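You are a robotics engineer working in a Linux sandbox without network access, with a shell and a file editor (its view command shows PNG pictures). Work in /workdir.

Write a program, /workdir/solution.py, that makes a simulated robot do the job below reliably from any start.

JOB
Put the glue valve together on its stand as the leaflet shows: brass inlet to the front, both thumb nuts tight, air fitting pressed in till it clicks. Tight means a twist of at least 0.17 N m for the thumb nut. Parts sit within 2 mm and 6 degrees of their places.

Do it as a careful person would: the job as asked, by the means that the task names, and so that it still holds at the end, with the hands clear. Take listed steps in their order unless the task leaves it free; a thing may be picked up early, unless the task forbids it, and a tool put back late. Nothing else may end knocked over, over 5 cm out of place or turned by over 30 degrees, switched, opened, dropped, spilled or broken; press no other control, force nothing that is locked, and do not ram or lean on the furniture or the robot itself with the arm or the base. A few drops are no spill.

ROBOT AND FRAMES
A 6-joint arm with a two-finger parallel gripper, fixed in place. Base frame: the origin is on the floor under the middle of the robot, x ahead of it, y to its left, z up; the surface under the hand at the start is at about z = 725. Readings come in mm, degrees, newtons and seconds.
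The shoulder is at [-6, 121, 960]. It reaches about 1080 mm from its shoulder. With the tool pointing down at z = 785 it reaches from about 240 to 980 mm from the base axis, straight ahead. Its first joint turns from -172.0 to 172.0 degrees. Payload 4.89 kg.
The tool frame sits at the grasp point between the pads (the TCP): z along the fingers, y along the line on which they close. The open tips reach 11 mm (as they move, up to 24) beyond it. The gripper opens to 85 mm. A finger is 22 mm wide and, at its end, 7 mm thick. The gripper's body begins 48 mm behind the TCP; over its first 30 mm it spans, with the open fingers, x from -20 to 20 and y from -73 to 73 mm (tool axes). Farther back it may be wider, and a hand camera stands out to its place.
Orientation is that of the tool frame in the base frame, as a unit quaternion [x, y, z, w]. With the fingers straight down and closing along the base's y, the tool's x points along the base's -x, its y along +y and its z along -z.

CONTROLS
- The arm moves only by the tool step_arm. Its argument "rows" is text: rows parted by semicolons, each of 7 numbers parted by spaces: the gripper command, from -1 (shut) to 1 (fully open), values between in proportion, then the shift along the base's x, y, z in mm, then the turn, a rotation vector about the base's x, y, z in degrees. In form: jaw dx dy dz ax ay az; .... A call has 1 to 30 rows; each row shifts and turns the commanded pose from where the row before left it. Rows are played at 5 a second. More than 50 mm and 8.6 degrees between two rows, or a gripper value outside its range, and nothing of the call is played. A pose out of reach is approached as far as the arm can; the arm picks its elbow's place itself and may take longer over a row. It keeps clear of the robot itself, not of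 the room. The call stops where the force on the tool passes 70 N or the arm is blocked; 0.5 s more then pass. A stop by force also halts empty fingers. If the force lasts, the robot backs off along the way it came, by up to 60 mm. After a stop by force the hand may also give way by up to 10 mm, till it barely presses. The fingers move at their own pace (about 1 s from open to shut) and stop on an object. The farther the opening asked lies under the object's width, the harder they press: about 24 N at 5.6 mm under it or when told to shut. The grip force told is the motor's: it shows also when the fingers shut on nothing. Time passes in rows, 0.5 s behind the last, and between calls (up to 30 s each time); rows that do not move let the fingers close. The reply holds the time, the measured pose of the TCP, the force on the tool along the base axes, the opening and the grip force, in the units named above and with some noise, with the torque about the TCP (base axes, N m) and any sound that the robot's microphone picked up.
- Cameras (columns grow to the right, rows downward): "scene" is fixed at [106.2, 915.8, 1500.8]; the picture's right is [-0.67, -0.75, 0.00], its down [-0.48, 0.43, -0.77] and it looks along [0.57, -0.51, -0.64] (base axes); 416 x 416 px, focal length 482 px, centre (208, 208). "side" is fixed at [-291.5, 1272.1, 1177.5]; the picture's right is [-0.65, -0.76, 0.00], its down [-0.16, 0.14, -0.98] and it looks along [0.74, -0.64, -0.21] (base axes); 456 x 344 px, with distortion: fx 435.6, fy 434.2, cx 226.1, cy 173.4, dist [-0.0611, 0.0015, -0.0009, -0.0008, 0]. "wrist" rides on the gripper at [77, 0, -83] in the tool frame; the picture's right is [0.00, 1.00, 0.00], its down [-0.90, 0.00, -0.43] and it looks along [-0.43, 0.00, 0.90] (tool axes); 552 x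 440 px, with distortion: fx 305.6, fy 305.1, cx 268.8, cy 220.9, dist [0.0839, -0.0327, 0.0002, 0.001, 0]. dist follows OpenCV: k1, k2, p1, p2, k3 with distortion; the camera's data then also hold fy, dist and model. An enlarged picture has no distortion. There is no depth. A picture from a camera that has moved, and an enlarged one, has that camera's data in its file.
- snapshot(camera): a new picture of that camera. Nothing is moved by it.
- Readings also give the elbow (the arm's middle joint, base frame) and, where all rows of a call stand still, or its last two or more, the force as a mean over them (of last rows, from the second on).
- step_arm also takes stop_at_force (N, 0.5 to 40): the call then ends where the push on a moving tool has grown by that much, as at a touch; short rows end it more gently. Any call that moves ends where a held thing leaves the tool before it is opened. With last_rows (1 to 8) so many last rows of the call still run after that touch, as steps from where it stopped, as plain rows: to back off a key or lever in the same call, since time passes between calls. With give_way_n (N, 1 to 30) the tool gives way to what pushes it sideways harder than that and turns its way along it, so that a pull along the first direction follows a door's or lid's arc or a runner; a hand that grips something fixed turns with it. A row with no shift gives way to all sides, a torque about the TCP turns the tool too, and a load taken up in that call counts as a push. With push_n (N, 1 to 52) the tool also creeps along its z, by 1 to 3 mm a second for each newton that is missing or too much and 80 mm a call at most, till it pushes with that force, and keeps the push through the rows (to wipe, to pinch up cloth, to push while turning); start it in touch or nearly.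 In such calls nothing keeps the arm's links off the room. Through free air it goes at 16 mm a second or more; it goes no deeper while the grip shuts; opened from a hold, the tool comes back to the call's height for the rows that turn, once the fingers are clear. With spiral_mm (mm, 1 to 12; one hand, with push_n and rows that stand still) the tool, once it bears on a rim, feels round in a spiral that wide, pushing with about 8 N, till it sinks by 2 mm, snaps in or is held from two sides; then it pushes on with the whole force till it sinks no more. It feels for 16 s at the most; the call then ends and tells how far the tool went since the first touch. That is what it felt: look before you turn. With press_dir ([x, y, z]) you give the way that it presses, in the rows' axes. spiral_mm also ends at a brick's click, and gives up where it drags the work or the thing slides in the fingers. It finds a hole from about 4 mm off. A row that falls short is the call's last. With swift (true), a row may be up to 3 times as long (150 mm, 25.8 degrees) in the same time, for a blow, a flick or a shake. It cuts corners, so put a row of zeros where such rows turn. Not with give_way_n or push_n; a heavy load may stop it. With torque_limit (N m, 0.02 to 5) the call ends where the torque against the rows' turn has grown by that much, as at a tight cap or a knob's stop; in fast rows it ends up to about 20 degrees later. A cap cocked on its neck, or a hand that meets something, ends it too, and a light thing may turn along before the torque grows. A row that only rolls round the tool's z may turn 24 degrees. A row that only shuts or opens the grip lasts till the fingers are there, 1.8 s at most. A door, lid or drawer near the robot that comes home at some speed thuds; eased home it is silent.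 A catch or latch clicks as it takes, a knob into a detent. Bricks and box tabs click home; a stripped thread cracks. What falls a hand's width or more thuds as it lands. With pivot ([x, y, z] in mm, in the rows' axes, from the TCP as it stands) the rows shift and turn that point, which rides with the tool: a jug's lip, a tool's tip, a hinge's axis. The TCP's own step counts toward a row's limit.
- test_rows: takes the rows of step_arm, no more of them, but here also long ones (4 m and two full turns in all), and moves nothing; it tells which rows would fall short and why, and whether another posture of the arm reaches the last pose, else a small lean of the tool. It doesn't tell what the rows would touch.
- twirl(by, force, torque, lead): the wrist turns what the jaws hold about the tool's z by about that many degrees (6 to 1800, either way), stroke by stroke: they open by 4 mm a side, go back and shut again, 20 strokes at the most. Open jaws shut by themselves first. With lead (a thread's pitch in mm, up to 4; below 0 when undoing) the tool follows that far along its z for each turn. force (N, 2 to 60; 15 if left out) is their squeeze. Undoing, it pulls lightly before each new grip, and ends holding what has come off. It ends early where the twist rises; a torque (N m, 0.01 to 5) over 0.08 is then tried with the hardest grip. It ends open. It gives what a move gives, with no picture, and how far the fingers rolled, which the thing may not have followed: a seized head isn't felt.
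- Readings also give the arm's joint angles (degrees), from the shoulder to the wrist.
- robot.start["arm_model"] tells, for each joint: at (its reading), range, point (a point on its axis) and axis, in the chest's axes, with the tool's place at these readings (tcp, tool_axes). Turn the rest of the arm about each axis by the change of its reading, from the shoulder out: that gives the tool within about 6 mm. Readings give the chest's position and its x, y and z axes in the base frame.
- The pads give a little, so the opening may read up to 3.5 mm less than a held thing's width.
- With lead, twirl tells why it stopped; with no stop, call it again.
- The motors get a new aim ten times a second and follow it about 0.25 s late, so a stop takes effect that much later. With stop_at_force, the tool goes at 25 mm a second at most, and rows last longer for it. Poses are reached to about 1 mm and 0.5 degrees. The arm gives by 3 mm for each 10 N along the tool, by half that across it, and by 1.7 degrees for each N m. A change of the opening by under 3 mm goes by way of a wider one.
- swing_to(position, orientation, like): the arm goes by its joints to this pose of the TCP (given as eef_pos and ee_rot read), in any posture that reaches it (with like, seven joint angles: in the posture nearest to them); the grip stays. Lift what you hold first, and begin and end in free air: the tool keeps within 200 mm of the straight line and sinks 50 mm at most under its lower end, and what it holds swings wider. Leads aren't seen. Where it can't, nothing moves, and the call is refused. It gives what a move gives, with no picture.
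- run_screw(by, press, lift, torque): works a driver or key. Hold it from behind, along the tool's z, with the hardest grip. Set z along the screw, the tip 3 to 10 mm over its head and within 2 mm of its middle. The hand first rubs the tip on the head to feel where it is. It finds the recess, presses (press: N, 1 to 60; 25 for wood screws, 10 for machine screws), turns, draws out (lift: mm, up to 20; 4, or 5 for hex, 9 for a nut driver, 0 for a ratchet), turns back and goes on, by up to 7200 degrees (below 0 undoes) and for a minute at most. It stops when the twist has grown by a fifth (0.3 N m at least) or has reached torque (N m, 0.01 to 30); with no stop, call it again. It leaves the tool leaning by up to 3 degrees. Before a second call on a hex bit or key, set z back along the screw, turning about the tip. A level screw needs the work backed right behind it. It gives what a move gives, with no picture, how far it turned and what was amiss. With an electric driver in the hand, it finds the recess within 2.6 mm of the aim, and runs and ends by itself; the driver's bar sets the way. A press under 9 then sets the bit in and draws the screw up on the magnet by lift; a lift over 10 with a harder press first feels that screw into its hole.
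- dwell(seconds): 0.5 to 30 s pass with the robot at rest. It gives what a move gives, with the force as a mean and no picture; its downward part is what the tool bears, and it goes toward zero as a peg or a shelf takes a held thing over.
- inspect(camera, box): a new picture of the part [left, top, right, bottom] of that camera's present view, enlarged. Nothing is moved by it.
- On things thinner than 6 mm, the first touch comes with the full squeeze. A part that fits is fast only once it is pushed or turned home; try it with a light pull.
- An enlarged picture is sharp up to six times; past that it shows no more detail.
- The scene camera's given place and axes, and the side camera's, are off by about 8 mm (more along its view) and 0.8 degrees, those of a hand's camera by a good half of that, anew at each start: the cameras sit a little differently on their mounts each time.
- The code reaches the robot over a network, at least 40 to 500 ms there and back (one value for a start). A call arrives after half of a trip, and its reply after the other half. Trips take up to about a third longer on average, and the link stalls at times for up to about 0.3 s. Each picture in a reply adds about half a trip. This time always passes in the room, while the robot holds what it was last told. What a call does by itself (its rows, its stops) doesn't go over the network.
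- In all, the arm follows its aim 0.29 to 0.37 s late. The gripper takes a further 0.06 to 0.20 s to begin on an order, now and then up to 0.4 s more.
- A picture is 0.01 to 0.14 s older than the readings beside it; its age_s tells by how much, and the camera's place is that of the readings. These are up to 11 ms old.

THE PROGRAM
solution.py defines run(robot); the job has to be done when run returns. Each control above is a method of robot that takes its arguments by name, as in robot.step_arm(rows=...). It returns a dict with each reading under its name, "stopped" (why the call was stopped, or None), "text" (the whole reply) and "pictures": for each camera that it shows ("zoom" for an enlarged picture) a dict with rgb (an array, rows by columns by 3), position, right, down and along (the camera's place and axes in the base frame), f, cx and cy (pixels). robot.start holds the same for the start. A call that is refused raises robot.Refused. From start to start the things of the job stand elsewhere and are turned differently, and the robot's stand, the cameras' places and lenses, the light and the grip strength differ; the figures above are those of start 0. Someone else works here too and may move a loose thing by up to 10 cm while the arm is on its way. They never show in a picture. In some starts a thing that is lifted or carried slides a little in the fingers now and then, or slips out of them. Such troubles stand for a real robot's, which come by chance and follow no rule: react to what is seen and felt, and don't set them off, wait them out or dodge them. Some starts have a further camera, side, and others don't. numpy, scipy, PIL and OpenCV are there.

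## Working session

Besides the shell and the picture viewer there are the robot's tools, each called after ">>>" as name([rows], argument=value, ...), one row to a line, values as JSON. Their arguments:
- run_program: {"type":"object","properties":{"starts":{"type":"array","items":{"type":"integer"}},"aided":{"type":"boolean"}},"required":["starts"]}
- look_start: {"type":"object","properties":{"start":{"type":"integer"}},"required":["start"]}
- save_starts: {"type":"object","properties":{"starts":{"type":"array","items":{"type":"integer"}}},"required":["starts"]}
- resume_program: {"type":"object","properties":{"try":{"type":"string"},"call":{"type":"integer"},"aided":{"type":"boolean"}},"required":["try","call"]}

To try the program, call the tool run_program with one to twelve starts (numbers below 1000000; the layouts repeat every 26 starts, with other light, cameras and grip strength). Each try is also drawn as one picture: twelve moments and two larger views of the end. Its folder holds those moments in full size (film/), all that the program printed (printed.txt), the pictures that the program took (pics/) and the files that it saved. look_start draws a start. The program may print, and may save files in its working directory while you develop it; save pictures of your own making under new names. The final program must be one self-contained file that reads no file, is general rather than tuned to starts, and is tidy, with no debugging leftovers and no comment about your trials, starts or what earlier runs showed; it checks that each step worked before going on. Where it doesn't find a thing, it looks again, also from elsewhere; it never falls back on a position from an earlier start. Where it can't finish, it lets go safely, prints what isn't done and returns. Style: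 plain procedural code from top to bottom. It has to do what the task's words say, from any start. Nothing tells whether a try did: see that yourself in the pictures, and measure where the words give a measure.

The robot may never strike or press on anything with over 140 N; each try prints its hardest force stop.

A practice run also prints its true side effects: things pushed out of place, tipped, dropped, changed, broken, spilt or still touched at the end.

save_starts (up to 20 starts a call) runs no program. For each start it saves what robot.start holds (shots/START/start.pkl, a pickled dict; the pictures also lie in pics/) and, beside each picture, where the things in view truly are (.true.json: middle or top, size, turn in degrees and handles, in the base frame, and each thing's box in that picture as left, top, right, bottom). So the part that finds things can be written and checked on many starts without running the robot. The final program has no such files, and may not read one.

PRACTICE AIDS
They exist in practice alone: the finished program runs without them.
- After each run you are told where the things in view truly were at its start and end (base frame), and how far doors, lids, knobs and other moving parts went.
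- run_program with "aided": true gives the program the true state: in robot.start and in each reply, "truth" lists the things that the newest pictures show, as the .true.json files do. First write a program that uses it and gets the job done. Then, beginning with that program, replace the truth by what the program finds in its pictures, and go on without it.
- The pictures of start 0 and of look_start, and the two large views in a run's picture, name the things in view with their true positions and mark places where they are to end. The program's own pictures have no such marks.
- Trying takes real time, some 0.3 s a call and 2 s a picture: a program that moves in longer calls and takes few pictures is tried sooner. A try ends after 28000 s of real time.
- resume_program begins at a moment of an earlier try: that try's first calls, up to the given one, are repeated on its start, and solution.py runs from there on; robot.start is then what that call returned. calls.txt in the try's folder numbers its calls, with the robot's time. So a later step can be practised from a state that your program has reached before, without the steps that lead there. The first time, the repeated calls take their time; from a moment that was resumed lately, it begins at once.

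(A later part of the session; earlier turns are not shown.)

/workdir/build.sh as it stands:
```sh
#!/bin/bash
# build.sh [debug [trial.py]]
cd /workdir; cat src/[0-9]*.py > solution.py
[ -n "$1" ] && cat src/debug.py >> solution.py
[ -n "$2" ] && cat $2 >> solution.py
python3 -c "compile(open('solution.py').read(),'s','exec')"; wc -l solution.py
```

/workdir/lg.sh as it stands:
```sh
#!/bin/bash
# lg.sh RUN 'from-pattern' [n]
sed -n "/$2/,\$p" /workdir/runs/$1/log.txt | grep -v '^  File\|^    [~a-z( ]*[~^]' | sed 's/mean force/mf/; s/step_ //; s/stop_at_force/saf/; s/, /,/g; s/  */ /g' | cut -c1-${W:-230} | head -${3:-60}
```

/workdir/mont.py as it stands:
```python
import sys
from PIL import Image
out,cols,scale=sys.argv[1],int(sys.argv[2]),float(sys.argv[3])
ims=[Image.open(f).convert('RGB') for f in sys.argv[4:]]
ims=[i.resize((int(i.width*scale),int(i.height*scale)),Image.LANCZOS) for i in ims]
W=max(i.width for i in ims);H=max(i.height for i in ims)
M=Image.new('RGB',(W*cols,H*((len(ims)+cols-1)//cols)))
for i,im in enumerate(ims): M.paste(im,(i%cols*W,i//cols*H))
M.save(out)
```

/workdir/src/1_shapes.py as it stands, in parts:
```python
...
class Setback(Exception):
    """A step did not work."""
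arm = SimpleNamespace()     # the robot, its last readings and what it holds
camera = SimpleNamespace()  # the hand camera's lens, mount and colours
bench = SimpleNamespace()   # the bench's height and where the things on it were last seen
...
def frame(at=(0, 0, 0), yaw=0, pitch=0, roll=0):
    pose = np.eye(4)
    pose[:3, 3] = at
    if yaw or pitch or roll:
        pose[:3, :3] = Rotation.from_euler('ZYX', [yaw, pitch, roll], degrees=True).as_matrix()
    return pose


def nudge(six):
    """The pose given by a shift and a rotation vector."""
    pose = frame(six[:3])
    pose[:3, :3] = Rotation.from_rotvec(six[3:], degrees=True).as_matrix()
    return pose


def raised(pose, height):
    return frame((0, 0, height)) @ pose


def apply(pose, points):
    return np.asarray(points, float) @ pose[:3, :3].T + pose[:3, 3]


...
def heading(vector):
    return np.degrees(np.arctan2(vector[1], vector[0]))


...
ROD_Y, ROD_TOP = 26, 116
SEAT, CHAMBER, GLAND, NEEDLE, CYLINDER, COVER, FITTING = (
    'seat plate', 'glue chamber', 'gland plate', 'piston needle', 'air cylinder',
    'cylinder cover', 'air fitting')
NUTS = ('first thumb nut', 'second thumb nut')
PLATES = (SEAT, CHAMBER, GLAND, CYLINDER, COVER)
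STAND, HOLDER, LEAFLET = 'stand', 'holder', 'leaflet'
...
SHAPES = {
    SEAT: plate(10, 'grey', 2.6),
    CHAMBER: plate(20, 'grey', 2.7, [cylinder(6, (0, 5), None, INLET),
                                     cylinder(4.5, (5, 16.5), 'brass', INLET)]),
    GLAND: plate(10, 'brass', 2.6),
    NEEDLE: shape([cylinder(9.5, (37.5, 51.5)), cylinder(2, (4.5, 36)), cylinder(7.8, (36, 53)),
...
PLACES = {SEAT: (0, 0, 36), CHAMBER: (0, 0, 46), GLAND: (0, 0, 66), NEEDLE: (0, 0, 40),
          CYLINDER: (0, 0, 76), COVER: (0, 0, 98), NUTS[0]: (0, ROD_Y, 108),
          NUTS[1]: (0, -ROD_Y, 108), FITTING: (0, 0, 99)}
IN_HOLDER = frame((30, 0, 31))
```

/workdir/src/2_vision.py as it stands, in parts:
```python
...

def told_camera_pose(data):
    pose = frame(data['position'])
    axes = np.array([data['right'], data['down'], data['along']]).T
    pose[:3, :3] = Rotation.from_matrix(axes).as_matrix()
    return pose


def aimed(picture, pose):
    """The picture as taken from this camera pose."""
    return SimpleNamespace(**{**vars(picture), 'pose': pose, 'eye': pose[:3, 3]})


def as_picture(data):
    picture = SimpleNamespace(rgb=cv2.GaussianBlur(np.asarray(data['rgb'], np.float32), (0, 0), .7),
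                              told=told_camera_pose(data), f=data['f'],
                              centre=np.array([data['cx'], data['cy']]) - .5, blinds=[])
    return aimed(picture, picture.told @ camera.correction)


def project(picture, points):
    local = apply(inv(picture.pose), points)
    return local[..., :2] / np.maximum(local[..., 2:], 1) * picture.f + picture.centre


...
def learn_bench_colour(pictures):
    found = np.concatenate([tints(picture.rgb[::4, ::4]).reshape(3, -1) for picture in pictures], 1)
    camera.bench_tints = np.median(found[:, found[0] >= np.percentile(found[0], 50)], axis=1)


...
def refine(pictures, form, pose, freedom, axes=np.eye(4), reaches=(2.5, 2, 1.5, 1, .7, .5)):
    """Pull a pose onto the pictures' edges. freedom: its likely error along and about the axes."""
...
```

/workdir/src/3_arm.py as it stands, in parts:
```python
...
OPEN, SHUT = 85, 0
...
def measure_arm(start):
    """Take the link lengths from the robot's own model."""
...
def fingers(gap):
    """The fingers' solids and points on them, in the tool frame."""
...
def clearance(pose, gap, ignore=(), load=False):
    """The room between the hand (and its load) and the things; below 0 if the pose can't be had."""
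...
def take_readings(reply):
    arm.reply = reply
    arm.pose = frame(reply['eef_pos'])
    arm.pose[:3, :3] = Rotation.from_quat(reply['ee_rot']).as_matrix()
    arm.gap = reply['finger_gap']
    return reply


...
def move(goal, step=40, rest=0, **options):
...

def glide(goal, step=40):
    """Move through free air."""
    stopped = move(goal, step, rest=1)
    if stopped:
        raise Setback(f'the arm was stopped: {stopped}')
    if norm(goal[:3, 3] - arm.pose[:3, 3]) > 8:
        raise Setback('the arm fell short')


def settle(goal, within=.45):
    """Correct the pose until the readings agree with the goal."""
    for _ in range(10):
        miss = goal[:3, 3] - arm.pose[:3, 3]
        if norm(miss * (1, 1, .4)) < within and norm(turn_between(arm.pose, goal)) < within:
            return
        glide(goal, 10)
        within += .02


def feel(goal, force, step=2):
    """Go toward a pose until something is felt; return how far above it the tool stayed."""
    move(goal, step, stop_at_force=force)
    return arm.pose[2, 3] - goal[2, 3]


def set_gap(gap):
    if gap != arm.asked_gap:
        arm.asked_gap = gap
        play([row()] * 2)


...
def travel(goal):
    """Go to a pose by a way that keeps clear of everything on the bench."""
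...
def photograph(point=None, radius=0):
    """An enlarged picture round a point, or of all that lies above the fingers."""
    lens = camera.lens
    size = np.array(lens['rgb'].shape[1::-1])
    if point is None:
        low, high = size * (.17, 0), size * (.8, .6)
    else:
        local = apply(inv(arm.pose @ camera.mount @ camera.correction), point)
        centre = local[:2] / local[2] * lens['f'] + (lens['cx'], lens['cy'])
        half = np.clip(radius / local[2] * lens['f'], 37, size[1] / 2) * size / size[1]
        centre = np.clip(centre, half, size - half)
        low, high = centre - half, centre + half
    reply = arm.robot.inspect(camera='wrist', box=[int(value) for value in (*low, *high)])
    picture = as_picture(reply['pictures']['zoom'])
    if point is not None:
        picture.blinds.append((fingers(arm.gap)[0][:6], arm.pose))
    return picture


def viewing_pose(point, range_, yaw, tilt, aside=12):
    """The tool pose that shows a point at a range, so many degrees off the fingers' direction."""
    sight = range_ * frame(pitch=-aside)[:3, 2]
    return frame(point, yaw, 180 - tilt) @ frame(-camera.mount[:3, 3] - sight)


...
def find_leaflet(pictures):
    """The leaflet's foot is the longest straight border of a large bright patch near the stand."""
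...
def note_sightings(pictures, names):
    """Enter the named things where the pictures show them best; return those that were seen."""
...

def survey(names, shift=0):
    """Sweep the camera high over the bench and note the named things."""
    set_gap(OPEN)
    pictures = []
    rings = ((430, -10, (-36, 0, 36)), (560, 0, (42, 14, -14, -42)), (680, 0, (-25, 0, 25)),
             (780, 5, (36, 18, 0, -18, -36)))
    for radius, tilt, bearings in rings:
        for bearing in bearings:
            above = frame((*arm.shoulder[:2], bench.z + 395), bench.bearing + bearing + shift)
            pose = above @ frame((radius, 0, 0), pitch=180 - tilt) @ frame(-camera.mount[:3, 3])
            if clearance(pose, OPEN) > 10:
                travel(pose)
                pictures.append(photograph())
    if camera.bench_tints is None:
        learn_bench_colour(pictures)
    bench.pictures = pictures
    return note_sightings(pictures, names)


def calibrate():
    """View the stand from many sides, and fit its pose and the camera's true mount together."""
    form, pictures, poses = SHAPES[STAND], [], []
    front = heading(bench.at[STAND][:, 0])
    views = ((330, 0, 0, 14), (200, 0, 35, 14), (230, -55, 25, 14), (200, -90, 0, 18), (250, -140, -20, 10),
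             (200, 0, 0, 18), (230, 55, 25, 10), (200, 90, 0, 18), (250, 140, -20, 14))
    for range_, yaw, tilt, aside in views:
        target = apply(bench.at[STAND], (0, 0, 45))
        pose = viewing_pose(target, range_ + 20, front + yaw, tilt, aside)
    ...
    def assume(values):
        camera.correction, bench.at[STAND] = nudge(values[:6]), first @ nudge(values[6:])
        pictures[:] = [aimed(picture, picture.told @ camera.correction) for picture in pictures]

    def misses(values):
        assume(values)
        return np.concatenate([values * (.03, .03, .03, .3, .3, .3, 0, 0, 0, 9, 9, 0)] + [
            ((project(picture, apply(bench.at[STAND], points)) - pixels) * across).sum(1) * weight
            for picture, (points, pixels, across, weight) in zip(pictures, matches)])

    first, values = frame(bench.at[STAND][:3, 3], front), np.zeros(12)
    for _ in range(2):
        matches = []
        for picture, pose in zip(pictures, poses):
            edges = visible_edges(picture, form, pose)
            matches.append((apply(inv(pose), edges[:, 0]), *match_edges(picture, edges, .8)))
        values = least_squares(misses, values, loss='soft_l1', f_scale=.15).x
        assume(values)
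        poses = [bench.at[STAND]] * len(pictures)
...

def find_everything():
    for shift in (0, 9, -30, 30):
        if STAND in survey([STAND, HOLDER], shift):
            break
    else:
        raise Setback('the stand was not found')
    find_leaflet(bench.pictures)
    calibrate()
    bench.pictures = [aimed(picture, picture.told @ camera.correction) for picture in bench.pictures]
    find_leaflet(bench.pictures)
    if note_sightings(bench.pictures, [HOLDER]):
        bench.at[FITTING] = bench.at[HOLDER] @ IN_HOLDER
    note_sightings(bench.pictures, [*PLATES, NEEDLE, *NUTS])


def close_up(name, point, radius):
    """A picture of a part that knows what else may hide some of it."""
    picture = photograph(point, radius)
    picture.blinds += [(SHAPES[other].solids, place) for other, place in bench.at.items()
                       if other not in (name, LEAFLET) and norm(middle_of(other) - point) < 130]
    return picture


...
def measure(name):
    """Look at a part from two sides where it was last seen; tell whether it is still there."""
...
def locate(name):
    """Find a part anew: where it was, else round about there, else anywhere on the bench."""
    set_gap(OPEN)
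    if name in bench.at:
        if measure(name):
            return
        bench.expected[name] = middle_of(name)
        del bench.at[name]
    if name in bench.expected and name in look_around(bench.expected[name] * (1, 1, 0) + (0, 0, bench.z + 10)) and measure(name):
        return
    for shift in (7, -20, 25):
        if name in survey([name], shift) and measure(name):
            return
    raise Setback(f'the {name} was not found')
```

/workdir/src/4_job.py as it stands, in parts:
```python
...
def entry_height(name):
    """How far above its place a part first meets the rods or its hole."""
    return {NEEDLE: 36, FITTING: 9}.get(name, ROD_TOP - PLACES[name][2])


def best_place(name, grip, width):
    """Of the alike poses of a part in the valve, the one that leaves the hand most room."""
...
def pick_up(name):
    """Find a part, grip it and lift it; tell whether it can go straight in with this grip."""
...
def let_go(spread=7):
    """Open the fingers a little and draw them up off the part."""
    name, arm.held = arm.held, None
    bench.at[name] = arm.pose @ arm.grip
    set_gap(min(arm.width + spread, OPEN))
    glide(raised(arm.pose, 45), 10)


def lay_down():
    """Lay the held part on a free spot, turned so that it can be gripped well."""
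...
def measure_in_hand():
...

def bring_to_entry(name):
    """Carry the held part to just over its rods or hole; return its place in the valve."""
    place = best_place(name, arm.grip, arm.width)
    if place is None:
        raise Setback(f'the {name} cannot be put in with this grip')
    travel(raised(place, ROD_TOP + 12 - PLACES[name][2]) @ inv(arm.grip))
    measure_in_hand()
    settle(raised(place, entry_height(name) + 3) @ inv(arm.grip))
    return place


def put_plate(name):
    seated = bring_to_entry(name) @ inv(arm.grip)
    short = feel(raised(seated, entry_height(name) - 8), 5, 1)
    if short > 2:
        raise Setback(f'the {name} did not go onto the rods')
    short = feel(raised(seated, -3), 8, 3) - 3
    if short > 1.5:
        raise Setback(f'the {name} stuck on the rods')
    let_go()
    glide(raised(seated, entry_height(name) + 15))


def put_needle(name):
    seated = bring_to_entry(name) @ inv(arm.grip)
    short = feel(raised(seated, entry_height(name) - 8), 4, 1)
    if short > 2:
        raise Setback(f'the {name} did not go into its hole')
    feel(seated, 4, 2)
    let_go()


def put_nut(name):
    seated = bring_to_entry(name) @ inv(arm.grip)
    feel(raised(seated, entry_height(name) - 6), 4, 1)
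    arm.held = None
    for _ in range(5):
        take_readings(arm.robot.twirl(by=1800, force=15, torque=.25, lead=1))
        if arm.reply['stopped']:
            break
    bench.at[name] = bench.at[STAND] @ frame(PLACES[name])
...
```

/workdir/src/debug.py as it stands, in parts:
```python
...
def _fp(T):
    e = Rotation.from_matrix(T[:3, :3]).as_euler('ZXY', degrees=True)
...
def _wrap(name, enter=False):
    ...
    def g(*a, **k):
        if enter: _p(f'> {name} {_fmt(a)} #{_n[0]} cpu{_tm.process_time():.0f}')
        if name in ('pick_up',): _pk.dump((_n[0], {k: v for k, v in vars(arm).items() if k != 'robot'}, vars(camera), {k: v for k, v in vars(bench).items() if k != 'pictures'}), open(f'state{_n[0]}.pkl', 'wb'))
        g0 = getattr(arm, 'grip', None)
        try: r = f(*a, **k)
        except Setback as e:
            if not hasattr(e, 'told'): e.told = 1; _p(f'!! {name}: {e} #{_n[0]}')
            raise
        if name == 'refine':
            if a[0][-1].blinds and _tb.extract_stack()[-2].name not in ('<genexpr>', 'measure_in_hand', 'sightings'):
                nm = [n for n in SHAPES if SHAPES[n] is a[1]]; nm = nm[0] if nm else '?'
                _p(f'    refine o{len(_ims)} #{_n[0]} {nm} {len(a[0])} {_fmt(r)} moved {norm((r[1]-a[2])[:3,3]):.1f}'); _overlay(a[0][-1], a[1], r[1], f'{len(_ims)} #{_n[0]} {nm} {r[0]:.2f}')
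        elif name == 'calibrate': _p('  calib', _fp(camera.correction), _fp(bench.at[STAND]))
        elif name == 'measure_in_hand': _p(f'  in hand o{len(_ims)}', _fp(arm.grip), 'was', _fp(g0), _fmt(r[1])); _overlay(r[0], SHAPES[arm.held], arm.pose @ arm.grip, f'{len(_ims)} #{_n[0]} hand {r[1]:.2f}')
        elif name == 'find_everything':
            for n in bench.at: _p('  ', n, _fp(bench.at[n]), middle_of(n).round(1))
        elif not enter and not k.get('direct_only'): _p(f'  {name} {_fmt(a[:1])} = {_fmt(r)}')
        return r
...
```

```bash
cd /workdir && python3 - <<'E'
p='src/2_vision.py'; s=open(p).read()
a=s.index("def told_camera_pose"); b=s.index("def project")
s=s[:a]+'''def aimed(picture, pose):
    """The picture as taken from this camera pose."""
    return SimpleNamespace(**{**vars(picture), 'pose': pose, 'eye': pose[:3, 3]})


def mounted(picture):
    return aimed(picture, picture.tool @ camera.mount)


'''+s[b:]
open(p,'w').write(s)

p='src/3_arm.py'; s=open(p).read()
s=s.replace("inv(arm.pose @ camera.mount @ camera.correction)","inv(arm.pose @ camera.mount)")
s=s.replace('''    reply = arm.robot.inspect(camera='wrist', box=[int(value) for value in (*low, *high)])
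    picture = as_picture(reply['pictures']['zoom'])
    if point is not None:
        picture.blinds.append((fingers(arm.gap)[0][:6], arm.pose))
    return picture
''','''    zoom = arm.robot.inspect(camera='wrist', box=[int(edge) for edge in (*low, *high)])['pictures']['zoom']
    return mounted(SimpleNamespace(
        rgb=cv2.GaussianBlur(np.asarray(zoom['rgb'], np.float32), (0, 0), .7), tool=arm.pose,
        f=zoom['f'], centre=np.array([zoom['cx'], zoom['cy']]) - .5,
        blinds=[] if point is None else [(fingers(arm.gap)[0][:6], arm.pose)]))
''')
a=s.index("def glide"); b=s.index("def settle")
s=s[:a]+'''def glide(goal, step=40):
    """Move through free air."""
    for _ in range(2):
        stopped = move(goal, step, rest=1)
        if stopped:
            raise Setback(f'the arm was stopped: {stopped}')
        if norm(goal[:3, 3] - arm.pose[:3, 3]) < 6:
            return
    raise Setback('the arm fell short')


'''+s[b:]
a=s.index("def survey"); b=s.index("def calibrate")
s=s[:a]+'''def overhead(radius, bearings):
    """Pictures from high over the bench, along an arc round the shoulder."""
    pictures = []
    for bearing in bearings:
        tilt = np.interp(radius, (430, 560, 680, 780), (-10, 0, 0, 5))
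        above = frame((*arm.shoulder[:2], bench.z + 395), bearing)
        pose = above @ frame((radius, 0, 0), pitch=180 - tilt) @ frame(-camera.mount[:3, 3])
        if clearance(pose, arm.gap) > 10:
            travel(pose)
            pictures.append(photograph())
    return pictures


def survey(shift=0):
    """Pictures of all the bench round the stand."""
    middle = heading(bench.at[STAND][:3, 3] - arm.shoulder) + shift
    arcs = ((680, (25, 0, -25)), (430, (-40, -4, 32)), (560, (38, 10, -18, -46)), (780, (-40, -22, -4, 14, 32)))
    return [picture for radius, bearings in arcs for picture in overhead(radius, middle + np.array(bearings))]


def find_stand():
    pictures = []
    for radius, bearing in product((680, 780, 500), (0, 20, 40, 60, -20, -40, -60)):
        for picture in overhead(radius, [bearing]):
            pictures.append(picture)
            learn_bench_colour(pictures)
            if note_sightings([picture], [STAND]):
                return
    raise Setback('the stand was not found')


'''+s[b:]
s=s.replace('''        camera.correction, bench.at[STAND] = nudge(values[:6]), first @ nudge(values[6:])
        pictures[:] = [aimed(picture, picture.told @ camera.correction) for picture in pictures]
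''','''        camera.mount, bench.at[STAND] = mount @ nudge(values[:6]), first @ nudge(values[6:])
        pictures[:] = map(mounted, pictures)
''').replace("    first, values = frame(bench.at[STAND][:3, 3], front), np.zeros(12)","    mount, first, values = camera.mount, frame(bench.at[STAND][:3, 3], front), np.zeros(12)")
a=s.index("def find_everything"); b=s.index("def close_up")
s=s[:a]+'''def find_everything():
    find_stand()
    pictures = survey()
    learn_bench_colour(pictures)
    note_sightings(pictures, [STAND, HOLDER])
    find_leaflet(pictures)
    calibrate()
    pictures = [mounted(picture) for picture in pictures]
    find_leaflet(pictures)
    if note_sightings(pictures, [HOLDER]):
        bench.at[FITTING] = bench.at[HOLDER] @ IN_HOLDER
    note_sightings(pictures, [*PLATES, NEEDLE, *NUTS])


'''+s[b:]
s=s.replace("if name in survey([name], shift) and measure(name)","if note_sightings(survey(shift), [name]) and measure(name)")
open(p,'w').write(s)

p='src/4_job.py'; s=open(p).read()
s=s[:s.index('def bring_to_entry')]+'''def bring_to_entry(name):
    """Carry the held part to just over its rods or hole; return the tool pose that seats it."""
    place = best_place(name, arm.grip, arm.width)
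    if place is None:
        raise Setback(f'the {name} cannot be put in with this grip')
    travel(raised(place, ROD_TOP + 12 - PLACES[name][2]) @ inv(arm.grip))
    measure_in_hand()
    settle(raised(place, entry_height(name) + 3) @ inv(arm.grip))
    return place @ inv(arm.grip)


def put_plate(name):
    seated = bring_to_entry(name)
    if feel(raised(seated, entry_height(name) - 8), 5, 1) > 2:
        raise Setback(f'the {name} did not go onto the rods')
    if feel(raised(seated, -3), 8, 3) > 5.5:
        raise Setback(f'the {name} stuck on the rods')
    let_go()
    glide(raised(seated, entry_height(name) + 15))


def put_needle(name):
    seated = bring_to_entry(name)
    if feel(raised(seated, entry_height(name) - 8), 4, 1) > 2:
        raise Setback(f'the {name} did not go into its hole')
    feel(raised(seated, 6), 4, 2)
    let_go()


def put_nut(name):
    seated = bring_to_entry(name)
    feel(raised(seated, 2), 4, 1)
    arm.held = None
    bench.at[name] = arm.pose @ arm.grip
    for _ in range(5):
        take_readings(arm.robot.twirl(by=1800, force=15, torque=.25, lead=1))
        arm.asked_gap = round(arm.gap)
        if arm.reply['stopped']:
            break
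    else:
        raise Setback(f'the {name} did not become tight')
    glide(raised(arm.pose, 45), 10)


def put_fitting(name):
    seated = bring_to_entry(name)
    arm.heard = ''
    feel(raised(seated, -6), 14, 1)
    if 'snap' not in arm.heard:
        raise Setback(f'the {name} did not click')
    let_go()


def is_in_place(name):
    """Look at the valve, and tell whether a part sits in its place."""
    form, place = SHAPES[name], bench.at[STAND] @ frame(PLACES[name])
    point = apply(place, form.middle)
    set_gap(OPEN)
    travel(viewing_pose(point, 240, heading(place[:, 0]) + 20, 20))
    picture = close_up(name, point, form.radius + 10)
    score, pose = refine([picture], form, place, (.5, .5, 5, 1, 1, 1))
    if score < .45 or norm(apply(pose, form.middle) - point) > 1.8:
        return False
    bench.at[name] = place
    return True


def recover():
    """Rise clear of the work after a setback."""
    if not arm.held:
        set_gap(min(max(arm.gap + 8, arm.asked_gap), OPEN) if arm.asked_gap == SHUT else arm.asked_gap)
    near_stand = norm((arm.pose - bench.at[STAND])[:2, 3]) < 70
    glide(raised(arm.pose, max(bench.z + (180 if near_stand else 70) - arm.pose[2, 3], 0)), 8)


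def install(name):
    put = (put_plate if name in PLATES else put_nut if name in NUTS
           else put_needle if name == NEEDLE else put_fitting)
    for attempt in range(6):
        try:
            if attempt:
                recover()
            if not arm.held and not pick_up(name):
                lay_down()
                continue
            put(name)
            if not is_in_place(name):
                raise Setback(f'the {name} is not seen in its place')
            bench.done.append(name)
            return
        except Setback as setback:
            print(f'Setback: {setback}.')
    raise Setback(f'the {name} could not be put in')


def run(robot):
    start = robot.start
    arm.robot, arm.held, arm.asked_gap, arm.fingers, arm.heard = robot, None, OPEN, {}, ''
    take_readings(start)
    measure_arm(start)
    lens = camera.lens = start['pictures']['wrist']
    axes = Rotation.from_matrix(np.c_[lens['right'], lens['down'], lens['along']])
    camera.mount = inv(arm.pose) @ nudge(np.r_[lens['position'], axes.as_rotvec(degrees=True)])
    bench.z, bench.at, bench.expected, bench.done = 725, {}, {}, []
    glide(raised(arm.pose, max(bench.z + 330 - arm.pose[2, 3], 0)))
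    find_everything()
    for name in PLACES:
        install(name)
    print('The valve is put together.')
'''
open(p,'w').write(s)
p='src/3_arm.py'; s=open(p).read()
s=s.replace('''    arm.gap = reply['finger_gap']
''','''    arm.gap = reply['finger_gap']
    arm.heard += ' '.join(text for text in reply['text'].splitlines() if text.startswith('heard'))
''')
open(p,'w').write(s)
p='src/debug.py'; s=open(p).read()
s=s.replace("_fp(camera.correction)","_fp(camera.mount)").replace("not in ('<genexpr>', 'measure_in_hand', 'sightings')","not in ('<genexpr>', 'measure_in_hand', 'sightings', 'calibrate')")
open(p,'w').write(s)
E
./build.sh debug; rm -rf runs/008* runs/009* runs/010* runs/012*
```

```text
1242 solution.py
```

>>> run_program(starts=[0,1,2,3,4,6], aided=true)

```text
start 0: the program ran to its end; ended at 252 s after 132 calls; force stops 0; side effects: none; picture: runs/015_start0/film.png
truly, at the start (base frame, mm): seat plate middle [651.0, 517.0, 730.0], turned 46.0 degrees; glue chamber middle [816.0, 680.0, 735.0], turned 109.0 degrees; gland plate middle [744.0, 506.0, 730.0], turned 89.0 degrees; air cylinder middle [543.0, 177.0, 736.0], turned -99.0 degrees; cylinder cover middle [550.0, 462.0, 730.0], turned 153.0 degrees; piston needle middle [775.0, 354.0, 734.0], turned -109.0 degrees; thumb nut middle [638.0, 665.0, 733.0], turned -37.0 degrees; thumb nut middle [475.0, 475.0, 733.0], turned -33.0 degrees; air fitting middle [710.0, 250.0, 774.0], turned 0.0 degrees
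truly, at the end (base frame, mm): seat plate middle [670.0, 391.0, 766.0], turned 90.0 degrees; glue chamber middle [816.0, 680.0, 735.0], turned 109.0 degrees; gland plate middle [744.0, 506.0, 730.0], turned 89.0 degrees; air cylinder middle [543.0, 177.0, 736.0], turned -99.0 degrees; cylinder cover middle [550.0, 462.0, 730.0], turned 153.0 degrees; piston needle middle [775.0, 354.0, 734.0], turned -109.0 degrees; thumb nut middle [638.0, 665.0, 733.0], turned -37.0 degrees; thumb nut middle [475.0, 475.0, 733.0], turned -33.0 degrees; air fitting middle [710.0, 250.0, 774.0], turned 0.0 degrees; leaflet middle [938.0, 393.0, 858.0], turned -89.0 degrees
Setback: the glue chamber has moved.
Setback: the glue chamber has moved.
Setback: the glue chamber has moved.
Setback: the glue chamber has moved.
Setback: the glue chamber has moved.
Setback: the glue chamber has moved.
Setback(f'the {name} could not be put in')
<run_path>.Setback: the glue chamber could not be put in

start 1: the program ran to its end; ended at 250 s after 113 calls; force stops 0; side effects: valve gland is still touched; picture: runs/015_start1/film.png
truly, at the start (base frame, mm): seat plate middle [869.0, 263.0, 730.0], turned 166.0 degrees; glue chamber middle [543.0, 370.0, 735.0], turned 102.0 degrees; gland plate middle [795.0, 654.0, 730.0], turned 65.0 degrees; air cylinder middle [851.0, 56.0, 736.0], turned -44.0 degrees; cylinder cover middle [797.0, 413.0, 730.0], turned -106.0 degrees; piston needle middle [897.0, 367.0, 734.0], turned 71.0 degrees; thumb nut middle [609.0, 560.0, 733.0], turned -164.0 degrees; thumb nut middle [692.0, 484.0, 733.0], turned 156.0 degrees; air fitting middle [810.0, 150.0, 774.0], turned 0.0 degrees
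truly, at the end (base frame, mm): seat plate middle [771.0, 291.0, 766.0], turned 90.0 degrees; glue chamber middle [760.0, 289.0, 781.0], turned -90.0 degrees; gland plate middle [794.0, 653.0, 777.0], turned 65.0 degrees; air cylinder middle [851.0, 56.0, 736.0], turned -44.0 degrees; cylinder cover middle [797.0, 413.0, 730.0], turned -106.0 degrees; piston needle middle [897.0, 367.0, 734.0], turned 71.0 degrees; thumb nut middle [609.0, 560.0, 733.0], turned -164.0 degrees; thumb nut middle [692.0, 484.0, 733.0], turned 156.0 degrees; air fitting middle [810.0, 150.0, 774.0], turned 0.0 degrees; leaflet middle [1041.0, 302.0, 858.0], turned -91.0 degrees
            ^^^^^^^^^^^^^
AttributeError: 'types.SimpleNamespace' object has no attribute 'bearing'

start 2: the program ran to its end; ended at 250 s after 133 calls; force stops 0; side effects: valve gland is still touched; picture: runs/015_start2/film.png
truly, at the start (base frame, mm): seat plate middle [596.0, 493.0, 730.0], turned -20.0 degrees; glue chamber middle [766.0, 381.0, 735.0], turned -150.0 degrees; gland plate middle [645.0, 765.0, 730.0], turned -30.0 degrees; air cylinder middle [552.0, 297.0, 736.0], turned -68.0 degrees; cylinder cover middle [505.0, 167.0, 730.0], turned 67.0 degrees; piston needle middle [590.0, 123.0, 734.0], turned 30.0 degrees; thumb nut middle [592.0, 660.0, 733.0], turned -4.0 degrees; thumb nut middle [527.0, 581.0, 733.0], turned -135.0 degrees; air fitting middle [710.0, 250.0, 774.0], turned 0.0 degrees
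truly, at the end (base frame, mm): seat plate middle [670.0, 391.0, 766.0], turned 90.0 degrees; glue chamber middle [661.0, 391.0, 781.0], turned -90.0 degrees; gland plate middle [646.0, 766.0, 775.0], turned -30.0 degrees; air cylinder middle [552.0, 297.0, 736.0], turned -68.0 degrees; cylinder cover middle [505.0, 167.0, 730.0], turned 67.0 degrees; piston needle middle [590.0, 123.0, 734.0], turned 30.0 degrees; thumb nut middle [592.0, 660.0, 733.0], turned -4.0 degrees; thumb nut middle [527.0, 581.0, 733.0], turned -135.0 degrees; air fitting middle [710.0, 250.0, 774.0], turned 0.0 degrees; leaflet middle [941.0, 449.0, 858.0], turned -91.0 degrees
Setback: the seat plate left the fingers.
            ^^^^^^^^^^^^^
AttributeError: 'types.SimpleNamespace' object has no attribute 'bearing'

start 3: the program ran to its end; ended at 274 s after 134 calls; force stops 0; side effects: valve gland is still touched; picture: runs/015_start3/film.png
truly, at the start (base frame, mm): seat plate middle [771.0, 408.0, 730.0], turned 168.0 degrees; glue chamber middle [725.0, 584.0, 735.0], turned 132.0 degrees; gland plate middle [516.0, 836.0, 730.0], turned 112.0 degrees; air cylinder middle [752.0, 224.0, 736.0], turned 23.0 degrees; cylinder cover middle [424.0, 353.0, 730.0], turned 86.0 degrees; piston needle middle [638.0, 214.0, 734.0], turned 128.0 degrees; thumb nut middle [553.0, 757.0, 733.0], turned 18.0 degrees; thumb nut middle [520.0, 571.0, 733.0], turned 47.0 degrees; air fitting middle [710.0, 300.0, 774.0], turned 0.0 degrees
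truly, at the end (base frame, mm): seat plate middle [671.0, 440.0, 766.0], turned 90.0 degrees; glue chamber middle [661.0, 440.0, 781.0], turned -90.0 degrees; gland plate middle [515.0, 836.0, 773.0], turned 111.0 degrees; air cylinder middle [752.0, 224.0, 736.0], turned 23.0 degrees; cylinder cover middle [424.0, 353.0, 730.0], turned 86.0 degrees; piston needle middle [638.0, 214.0, 734.0], turned 128.0 degrees; thumb nut middle [553.0, 757.0, 733.0], turned 18.0 degrees; thumb nut middle [520.0, 571.0, 733.0], turned 47.0 degrees; air fitting middle [710.0, 300.0, 774.0], turned 0.0 degrees
Setback: the seat plate left the fingers.
            ^^^^^^^^^^^^^
AttributeError: 'types.SimpleNamespace' object has no attribute 'bearing'

start 4: the program ran to its end; ended at 189 s after 107 calls; force stops 0; side effects: valve chamber is still touched; picture: runs/015_start4/film.png
truly, at the start (base frame, mm): seat plate middle [592.0, 549.0, 730.0], turned 119.0 degrees; glue chamber middle [751.0, 674.0, 735.0], turned 81.0 degrees; gland plate middle [727.0, 806.0, 730.0], turned 0.0 degrees; air cylinder middle [762.0, 110.0, 736.0], turned 170.0 degrees; cylinder cover middle [609.0, 431.0, 730.0], turned -44.0 degrees; piston needle middle [832.0, 251.0, 734.0], turned 45.0 degrees; thumb nut middle [625.0, 676.0, 733.0], turned 21.0 degrees; thumb nut middle [730.0, 543.0, 733.0], turned -36.0 degrees; air fitting middle [810.0, 300.0, 774.0], turned 0.0 degrees
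truly, at the end (base frame, mm): seat plate middle [769.0, 440.0, 766.0], turned 90.0 degrees; glue chamber middle [749.0, 675.0, 779.0], turned 81.0 degrees; gland plate middle [727.0, 806.0, 730.0], turned 0.0 degrees; air cylinder middle [762.0, 110.0, 736.0], turned 170.0 degrees; cylinder cover middle [609.0, 431.0, 730.0], turned -44.0 degrees; piston needle middle [832.0, 251.0, 734.0], turned 45.0 degrees; thumb nut middle [625.0, 676.0, 733.0], turned 21.0 degrees; thumb nut middle [730.0, 543.0, 733.0], turned -36.0 degrees; air fitting middle [810.0, 300.0, 774.0], turned 0.0 degrees; leaflet middle [959.0, 566.0, 858.0], turned -80.0 degrees
Setback: the seat plate has moved.
            ^^^^^^^^^^^^^
AttributeError: 'types.SimpleNamespace' object has no attribute 'bearing'

start 6: the program ran to its end; ended at 932 s after 370 calls; force stops 0; side effects: none; picture: runs/015_start6/film.png
truly, at the start (base frame, mm): seat plate middle [627.0, 711.0, 730.0], turned -49.0 degrees; glue chamber middle [505.0, 423.0, 735.0], turned -94.0 degrees; gland plate middle [707.0, 526.0, 730.0], turned 178.0 degrees; air cylinder middle [632.0, 110.0, 736.0], turned 151.0 degrees; cylinder cover middle [537.0, 300.0, 730.0], turned -52.0 degrees; piston needle middle [615.0, 361.0, 734.0], turned -163.0 degrees; thumb nut middle [660.0, 599.0, 733.0], turned 6.0 degrees; thumb nut middle [483.0, 553.0, 733.0], turned -119.0 degrees; air fitting middle [710.0, 200.0, 774.0], turned 0.0 degrees
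truly, at the end (base frame, mm): seat plate middle [671.0, 340.0, 766.0], turned -90.0 degrees; glue chamber middle [661.0, 341.0, 781.0], turned -90.0 degrees; gland plate middle [670.0, 341.0, 796.0], turned -90.0 degrees; air cylinder middle [670.0, 340.0, 812.0], turned -90.0 degrees; cylinder cover middle [670.0, 340.0, 828.0], turned 90.0 degrees; piston needle middle [671.0, 340.0, 791.0], turned -167.0 degrees; thumb nut middle [670.0, 314.0, 841.0], turned -50.0 degrees; thumb nut middle [670.0, 366.0, 841.0], turned -168.0 degrees; air fitting middle [670.0, 340.0, 842.0], turned 78.0 degrees; leaflet middle [901.0, 403.0, 858.0], turned -80.0 degrees
Setback: the gland plate left the fingers.
Setback: the second thumb nut left the fingers.
Setback: the second thumb nut left the fingers.
The valve is put together.
```

```bash
du -sh /workdir/runs; df -h /workdir | tail -1
```

```text
502M	/workdir/runs
/dev/vda        252G  2.0G   80G   3% /
```

```bash
cd /workdir && for s in 0 1 2 3 4 6; do grep -h 'calib' runs/015_start$s/log.txt; done; grep -h -B4 'left the fingers' runs/015_start[236]/log.txt | sed 's/  */ /g' | cut -c1-140; grep -h 'in hand' runs/015_start[016]/log.txt; grep -h -B1 is_in_place runs/015_start6/log.txt | grep refine;  ./lg.sh 015_start0 '> pick_up (glue' 18; python3 mont.py pics/a.png 5 1 $(grep -h -B1 is_in_place runs/015_start6/log.txt | grep -o ' o[0-9]*' | tr -d ' o' | xargs printf 'runs/015_start6/o%03d.jpg ') $(grep -h -B1 'still_there.*False' runs/015_start0/log.txt | grep -o ' o[0-9]*' | head -1| tr -d ' o' | xargs printf 'runs/015_start0/o%03d.jpg ')
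```

```text
  calib [76.0 0.2 -85.4 | z90.5 x-25.8 y0.3] [669.9 390.0 724.9 | z-0.4 x0.1 y0.0]
  calib [77.1 2.8 -82.7 | z90.3 x-25.8 y-0.2] [769.9 290.0 724.8 | z-0.3 x0.1 y0.1]
  calib [83.9 3.1 -84.6 | z90.5 x-25.5 y-0.0] [670.0 390.0 724.9 | z-0.1 x0.0 y-0.0]
  calib [76.9 -3.1 -84.0 | z89.8 x-25.5 y-0.2] [670.0 440.0 725.3 | z0.1 x-0.0 y-0.0]
  calib [80.1 5.0 -81.3 | z90.2 x-25.6 y-0.3] [769.8 440.1 725.5 | z-0.3 x0.1 y0.0]
  calib [78.2 -0.0 -80.8 | z90.3 x-25.5 y-0.3] [670.0 340.0 725.0 | z0.1 x-0.1 y0.1]
> put_plate (seat plate) #64 cpu30
 #65 step_ 5x d[ 0. 0. 100.1] -> [596.8, 492.4, 894.5] F[-0.5, -0.2, -0.7] T[-0.02, 0.0, -0.03] gap33.8 g20.3 
 #66 step_ 16x d[ 73.3 -103.2 0.4] -> [634.6, 439.3, 894.7] F[-1.0, -0.4, 0.2] T[0.04, 0.05, 0.01] gap0.0 g16.7 STOP heard: thud | stopped i
 #67 step_ 2x d[0. 0. 0.] -> [634.4, 439.7, 894.6] F[-0.2, 0.0, -0.6] T[0.01, 0.01, -0.03] gap0.0 g17.2 mean force: [-0.07, -0.04, 0.18]
!! put_plate: the seat plate left the fingers #67
--
 #63 step_ 12x d[ -0.7 0.1 -44.4] {'stop_at_force': 5} -> [769.8, 407.7, 750.4] F[0.4, -0.2, 0.6] T[0.04, 0.02, -0.01] gap50.3 g0.0 
 #64 step_ 2x d[0. 0. 0.] -> [769.7, 407.7, 750.5] F[0.3, 0.1, 0.3] T[-0.02, 0.01, 0.01] gap34.1 g41.6 mean force: [-0.25, -0.03, 0.32]
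 #65 step_ 7x d[ 0.8 0.1 44.2] -> [770.1, 406.7, 794.0] F[-0.2, 0.5, -1.0] T[0.01, 0.0, 0.02] gap0.1 g29.4 STOP stopped in row 7: the held t
 #66 step_ 2x d[0. 0. 0.] -> [770.0, 406.8, 793.8] F[-0.4, 0.5, 0.0] T[0.05, -0.02, 0.01] gap0.1 g29.2 mean force: [0.02, -0.19, -0.07]
!! pick_up: the seat plate left the fingers #66
--
 still_there (gland plate) = True
 #114 step_ 12x d[ 0.6 0.6 -45.1] {'stop_at_force': 5} -> [707.7, 526.5, 748.8] F[-0.1, -0.1, 0.8] T[-0.01, 0.05, -0.03] gap50.0 g0.1 
 #115 step_ 2x d[0. 0. 0.] -> [707.9, 526.5, 748.7] F[-1.0, 0.4, 0.2] T[0.01, -0.04, -0.05] gap34.0 g24.0 mean force: [-0.27, -0.17, 0.16]
 #116 step_ 7x d[-1.2 -0.3 45.6] -> [706.5, 525.0, 794.3] F[-0.8, 0.3, -0.2] T[0.02, -0.01, 0.02] gap21.7 g1.7 
!! pick_up: the gland plate left the fingers #116
--
> put_nut (second thumb nut) #261 cpu38
 #262 step_ 5x d[ 0. 0. 95.] -> [660.7, 600.1, 894.1] F[-0.7, 0.6, -1.0] T[0.03, 0.0, 0.0] gap24.8 g23.4 
 #263 step_ 11x d[ 8.7 -285.3 0.9] -> [668.4, 375.6, 895.2] F[1.6, -1.1, 0.1] T[0.16, 0.06, 0.0] gap0.0 g18.7 STOP stopped in row 10: the he
 #264 step_ 2x d[0. 0. 0.] -> [667.0, 378.0, 895.1] F[0.6, 0.0, 0.1] T[-0.02, 0.02, -0.01] gap0.0 g18.9 mean force: [-0.19, -0.01, 0.05]
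!! put_nut: the second thumb nut left the fingers #264
--
> put_nut (second thumb nut) #279 cpu40
 #280 step_ 5x d[ 0. 0. 94.9] -> [663.2, 493.7, 895.6] F[0.1, -0.1, -0.1] T[0.01, -0.02, -0.03] gap24.8 g23.4 
 #281 step_ 8x d[ 7.6 -180.4 -0.6] -> [670.0, 314.2, 894.9] F[0.3, -0.3, 0.8] T[0.0, 0.02, 0.04] gap0.0 g15.6 STOP heard: thud | stopped in 
 #282 step_ 2x d[0. 0. 0.] -> [670.0, 314.3, 895.0] F[0.8, 0.3, 1.1] T[0.03, -0.02, 0.01] gap0.0 g15.5 mean force: [0.06, 0.0, 0.21]
!! put_nut: the second thumb nut left the fingers #282
  in hand o5 [1.0 0.1 24.2 | z-89.8 x0.3 y179.5] was [0.6 -0.9 24.7 | z-90.0 x-0.1 y179.7] 0.82
  in hand o5 [0.8 -0.0 25.1 | z89.7 x-0.5 y-179.7] was [0.2 0.6 25.5 | z89.8 x0.1 y-179.9] 0.87
  in hand o12 [21.9 -0.1 30.6 | z-89.7 x0.5 y179.6] was [21.2 0.2 31.4 | z-90.2 x0.1 y180.0] 0.85
  in hand o5 [-0.1 0.2 25.7 | z89.7 x-0.2 y179.9] was [-0.4 0.4 24.5 | z90.1 x0.3 y179.9] 0.89
  in hand o12 [21.5 0.1 30.9 | z90.0 x-0.5 y179.7] was [20.9 0.3 31.1 | z90.2 x-0.3 y180.0] 0.84
  in hand o24 [-0.0 0.2 24.1 | z-90.1 x0.3 y-180.0] was [0.4 0.3 24.5 | z-90.1 x-0.1 y180.0] 0.88
  in hand o31 [24.6 0.3 51.3 | z-10.8 x-10.7 y-135.6] was [24.2 -0.9 51.8 | z-10.6 x-10.8 y-136.2] 0.64
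  in hand o38 [0.4 0.2 40.0 | z-90.2 x0.6 y179.9] was [0.3 1.0 33.3 | z-90.2 x0.0 y179.7] 0.88
  in hand o45 [0.2 0.2 25.9 | z-90.0 x0.7 y179.9] was [0.3 -0.5 25.7 | z-89.9 x0.3 y179.9] 0.78
  in hand o52 [0.2 0.1 30.5 | z30.1 x0.4 y-180.0] was [-0.0 -0.5 31.0 | z30.1 x0.1 y-180.0] 0.86
  in hand o69 [0.2 0.1 32.0 | z45.0 x0.4 y179.8] was [0.2 -0.8 31.6 | z45.0 x0.0 y-179.9] 0.86
  in hand o76 [-0.2 0.2 50.7 | z15.0 x-0.0 y-179.7] was [0.2 0.9 50.2 | z15.0 x0.0 y179.9] 0.77
    refine o6 #80 seat plate 1 (0.93,[669.9 339.7 761.7 | z0.1 x0.4 y0.0]) moved 0.8
    refine o13 #105 glue chamber 1 (0.85,[670.3 340.5 771.0 | z0.2 x-0.1 y-0.3]) moved 0.5
    refine o25 #149 gland plate 1 (0.94,[669.8 340.5 790.6 | z0.6 x0.5 y-0.2]) moved 0.6
    refine o32 #175 piston needle 1 (0.90,[670.5 339.8 765.4 | z0.1 x-0.0 y0.1]) moved 0.7
    refine o39 #200 air cylinder 1 (0.91,[670.4 340.3 800.7 | z-0.2 x0.0 y-0.3]) moved 0.4
    refine o46 #227 cylinder cover 1 (0.85,[670.4 339.7 822.2 | z0.4 x0.7 y0.3]) moved 1.0
    refine o53 #251 first thumb nut 1 (0.81,[669.6 366.1 832.8 | z0.1 x-0.2 y-0.2]) moved 0.5
    refine o70 #348 first thumb nut 1 (0.82,[669.5 314.0 832.8 | z0.1 x0.0 y-0.0]) moved 0.7
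    refine o77 #370 air fitting 1 (0.91,[670.7 340.1 823.9 | z0.1 x0.2 y-1.0]) moved 0.6
> pick_up (glue chamber) #85 cpu36
 #86 21x d[146.8 224.1 -82.5] -> [791.1,603.6,832.7] F[0.4,0.9,-0.2] T[-0.01,-0.01,0.0] gap85.2 g0.1 
 refine o7 #87 glue chamber 1 (0.85,[807.4 677.5 725.6 | z-161.6 x-0.0 y0.4]) moved 0.5
 refine o8 #87 glue chamber 1 (0.85,[807.4 677.4 725.6 | z-161.6 x-0.0 y0.3]) moved 0.4
 #88 22x d[ 7. 67.5 25.8] -> [797.2,672.0,858.5] F[0.1,-0.6,-0.1] T[0.01,0.0,0.02] gap85.2 g0.1 
 refine o9 #89 glue chamber 2 (0.75,[807.5 677.5 723.2 | z-161.7 x-0.1 y0.5]) moved 2.8
 refine o10 #89 glue chamber 2 (0.78,[807.6 677.9 723.1 | z-161.5 x-0.6 y1.0]) moved 3.0
 measure (glue chamber) = True
 best_grasp (glue chamber) = grasp[805.3 676.8 743.2 | z18.3 x0.1 y144.5] w74.0 gap85 direct=False cost59 spare25
 #90 4x d[ 7.7 4.6 -70.3] -> [805.1,675.6,787.3] F[-0.1,-0.1,0.0] T[0.03,-0.04,-0.02] gap85.2 g0.0 
 #91 2x d[-0.2 1. 0.9] -> [805.8,676.1,788.1] F[0.4,0.2,-0.3] T[0.02,-0.02,0.01] gap85.2 g0.0 
 #92 2x d[-0.9 0.5 0.1] -> [804.1,677.6,788.2] F[0.1,1.5,0.1] T[0.01,0.0,0.01] gap85.2 g0.0 
 #93 2x d[ 0.8 -1. -0. ] -> [805.4,676.2,788.9] F[-0.7,0.0,0.3] T[0.02,0.03,-0.01] gap85.2 g0.1 
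 refine o11 #94 glue chamber 1 (0.84,[805.8 676.9 724.8 | z-161.6 x-0.3 y0.6]) moved 2.5
 still_there (glue chamber) = False
!! pick_up: the glue chamber has moved #94
> recover () #94 cpu36
 #95 2x d[0. 0. 6.] -> [804.9,675.5,794.8] F[0.2,0.3,0.1] T[0.04,0.0,0.0] gap85.2 g0.0 
```

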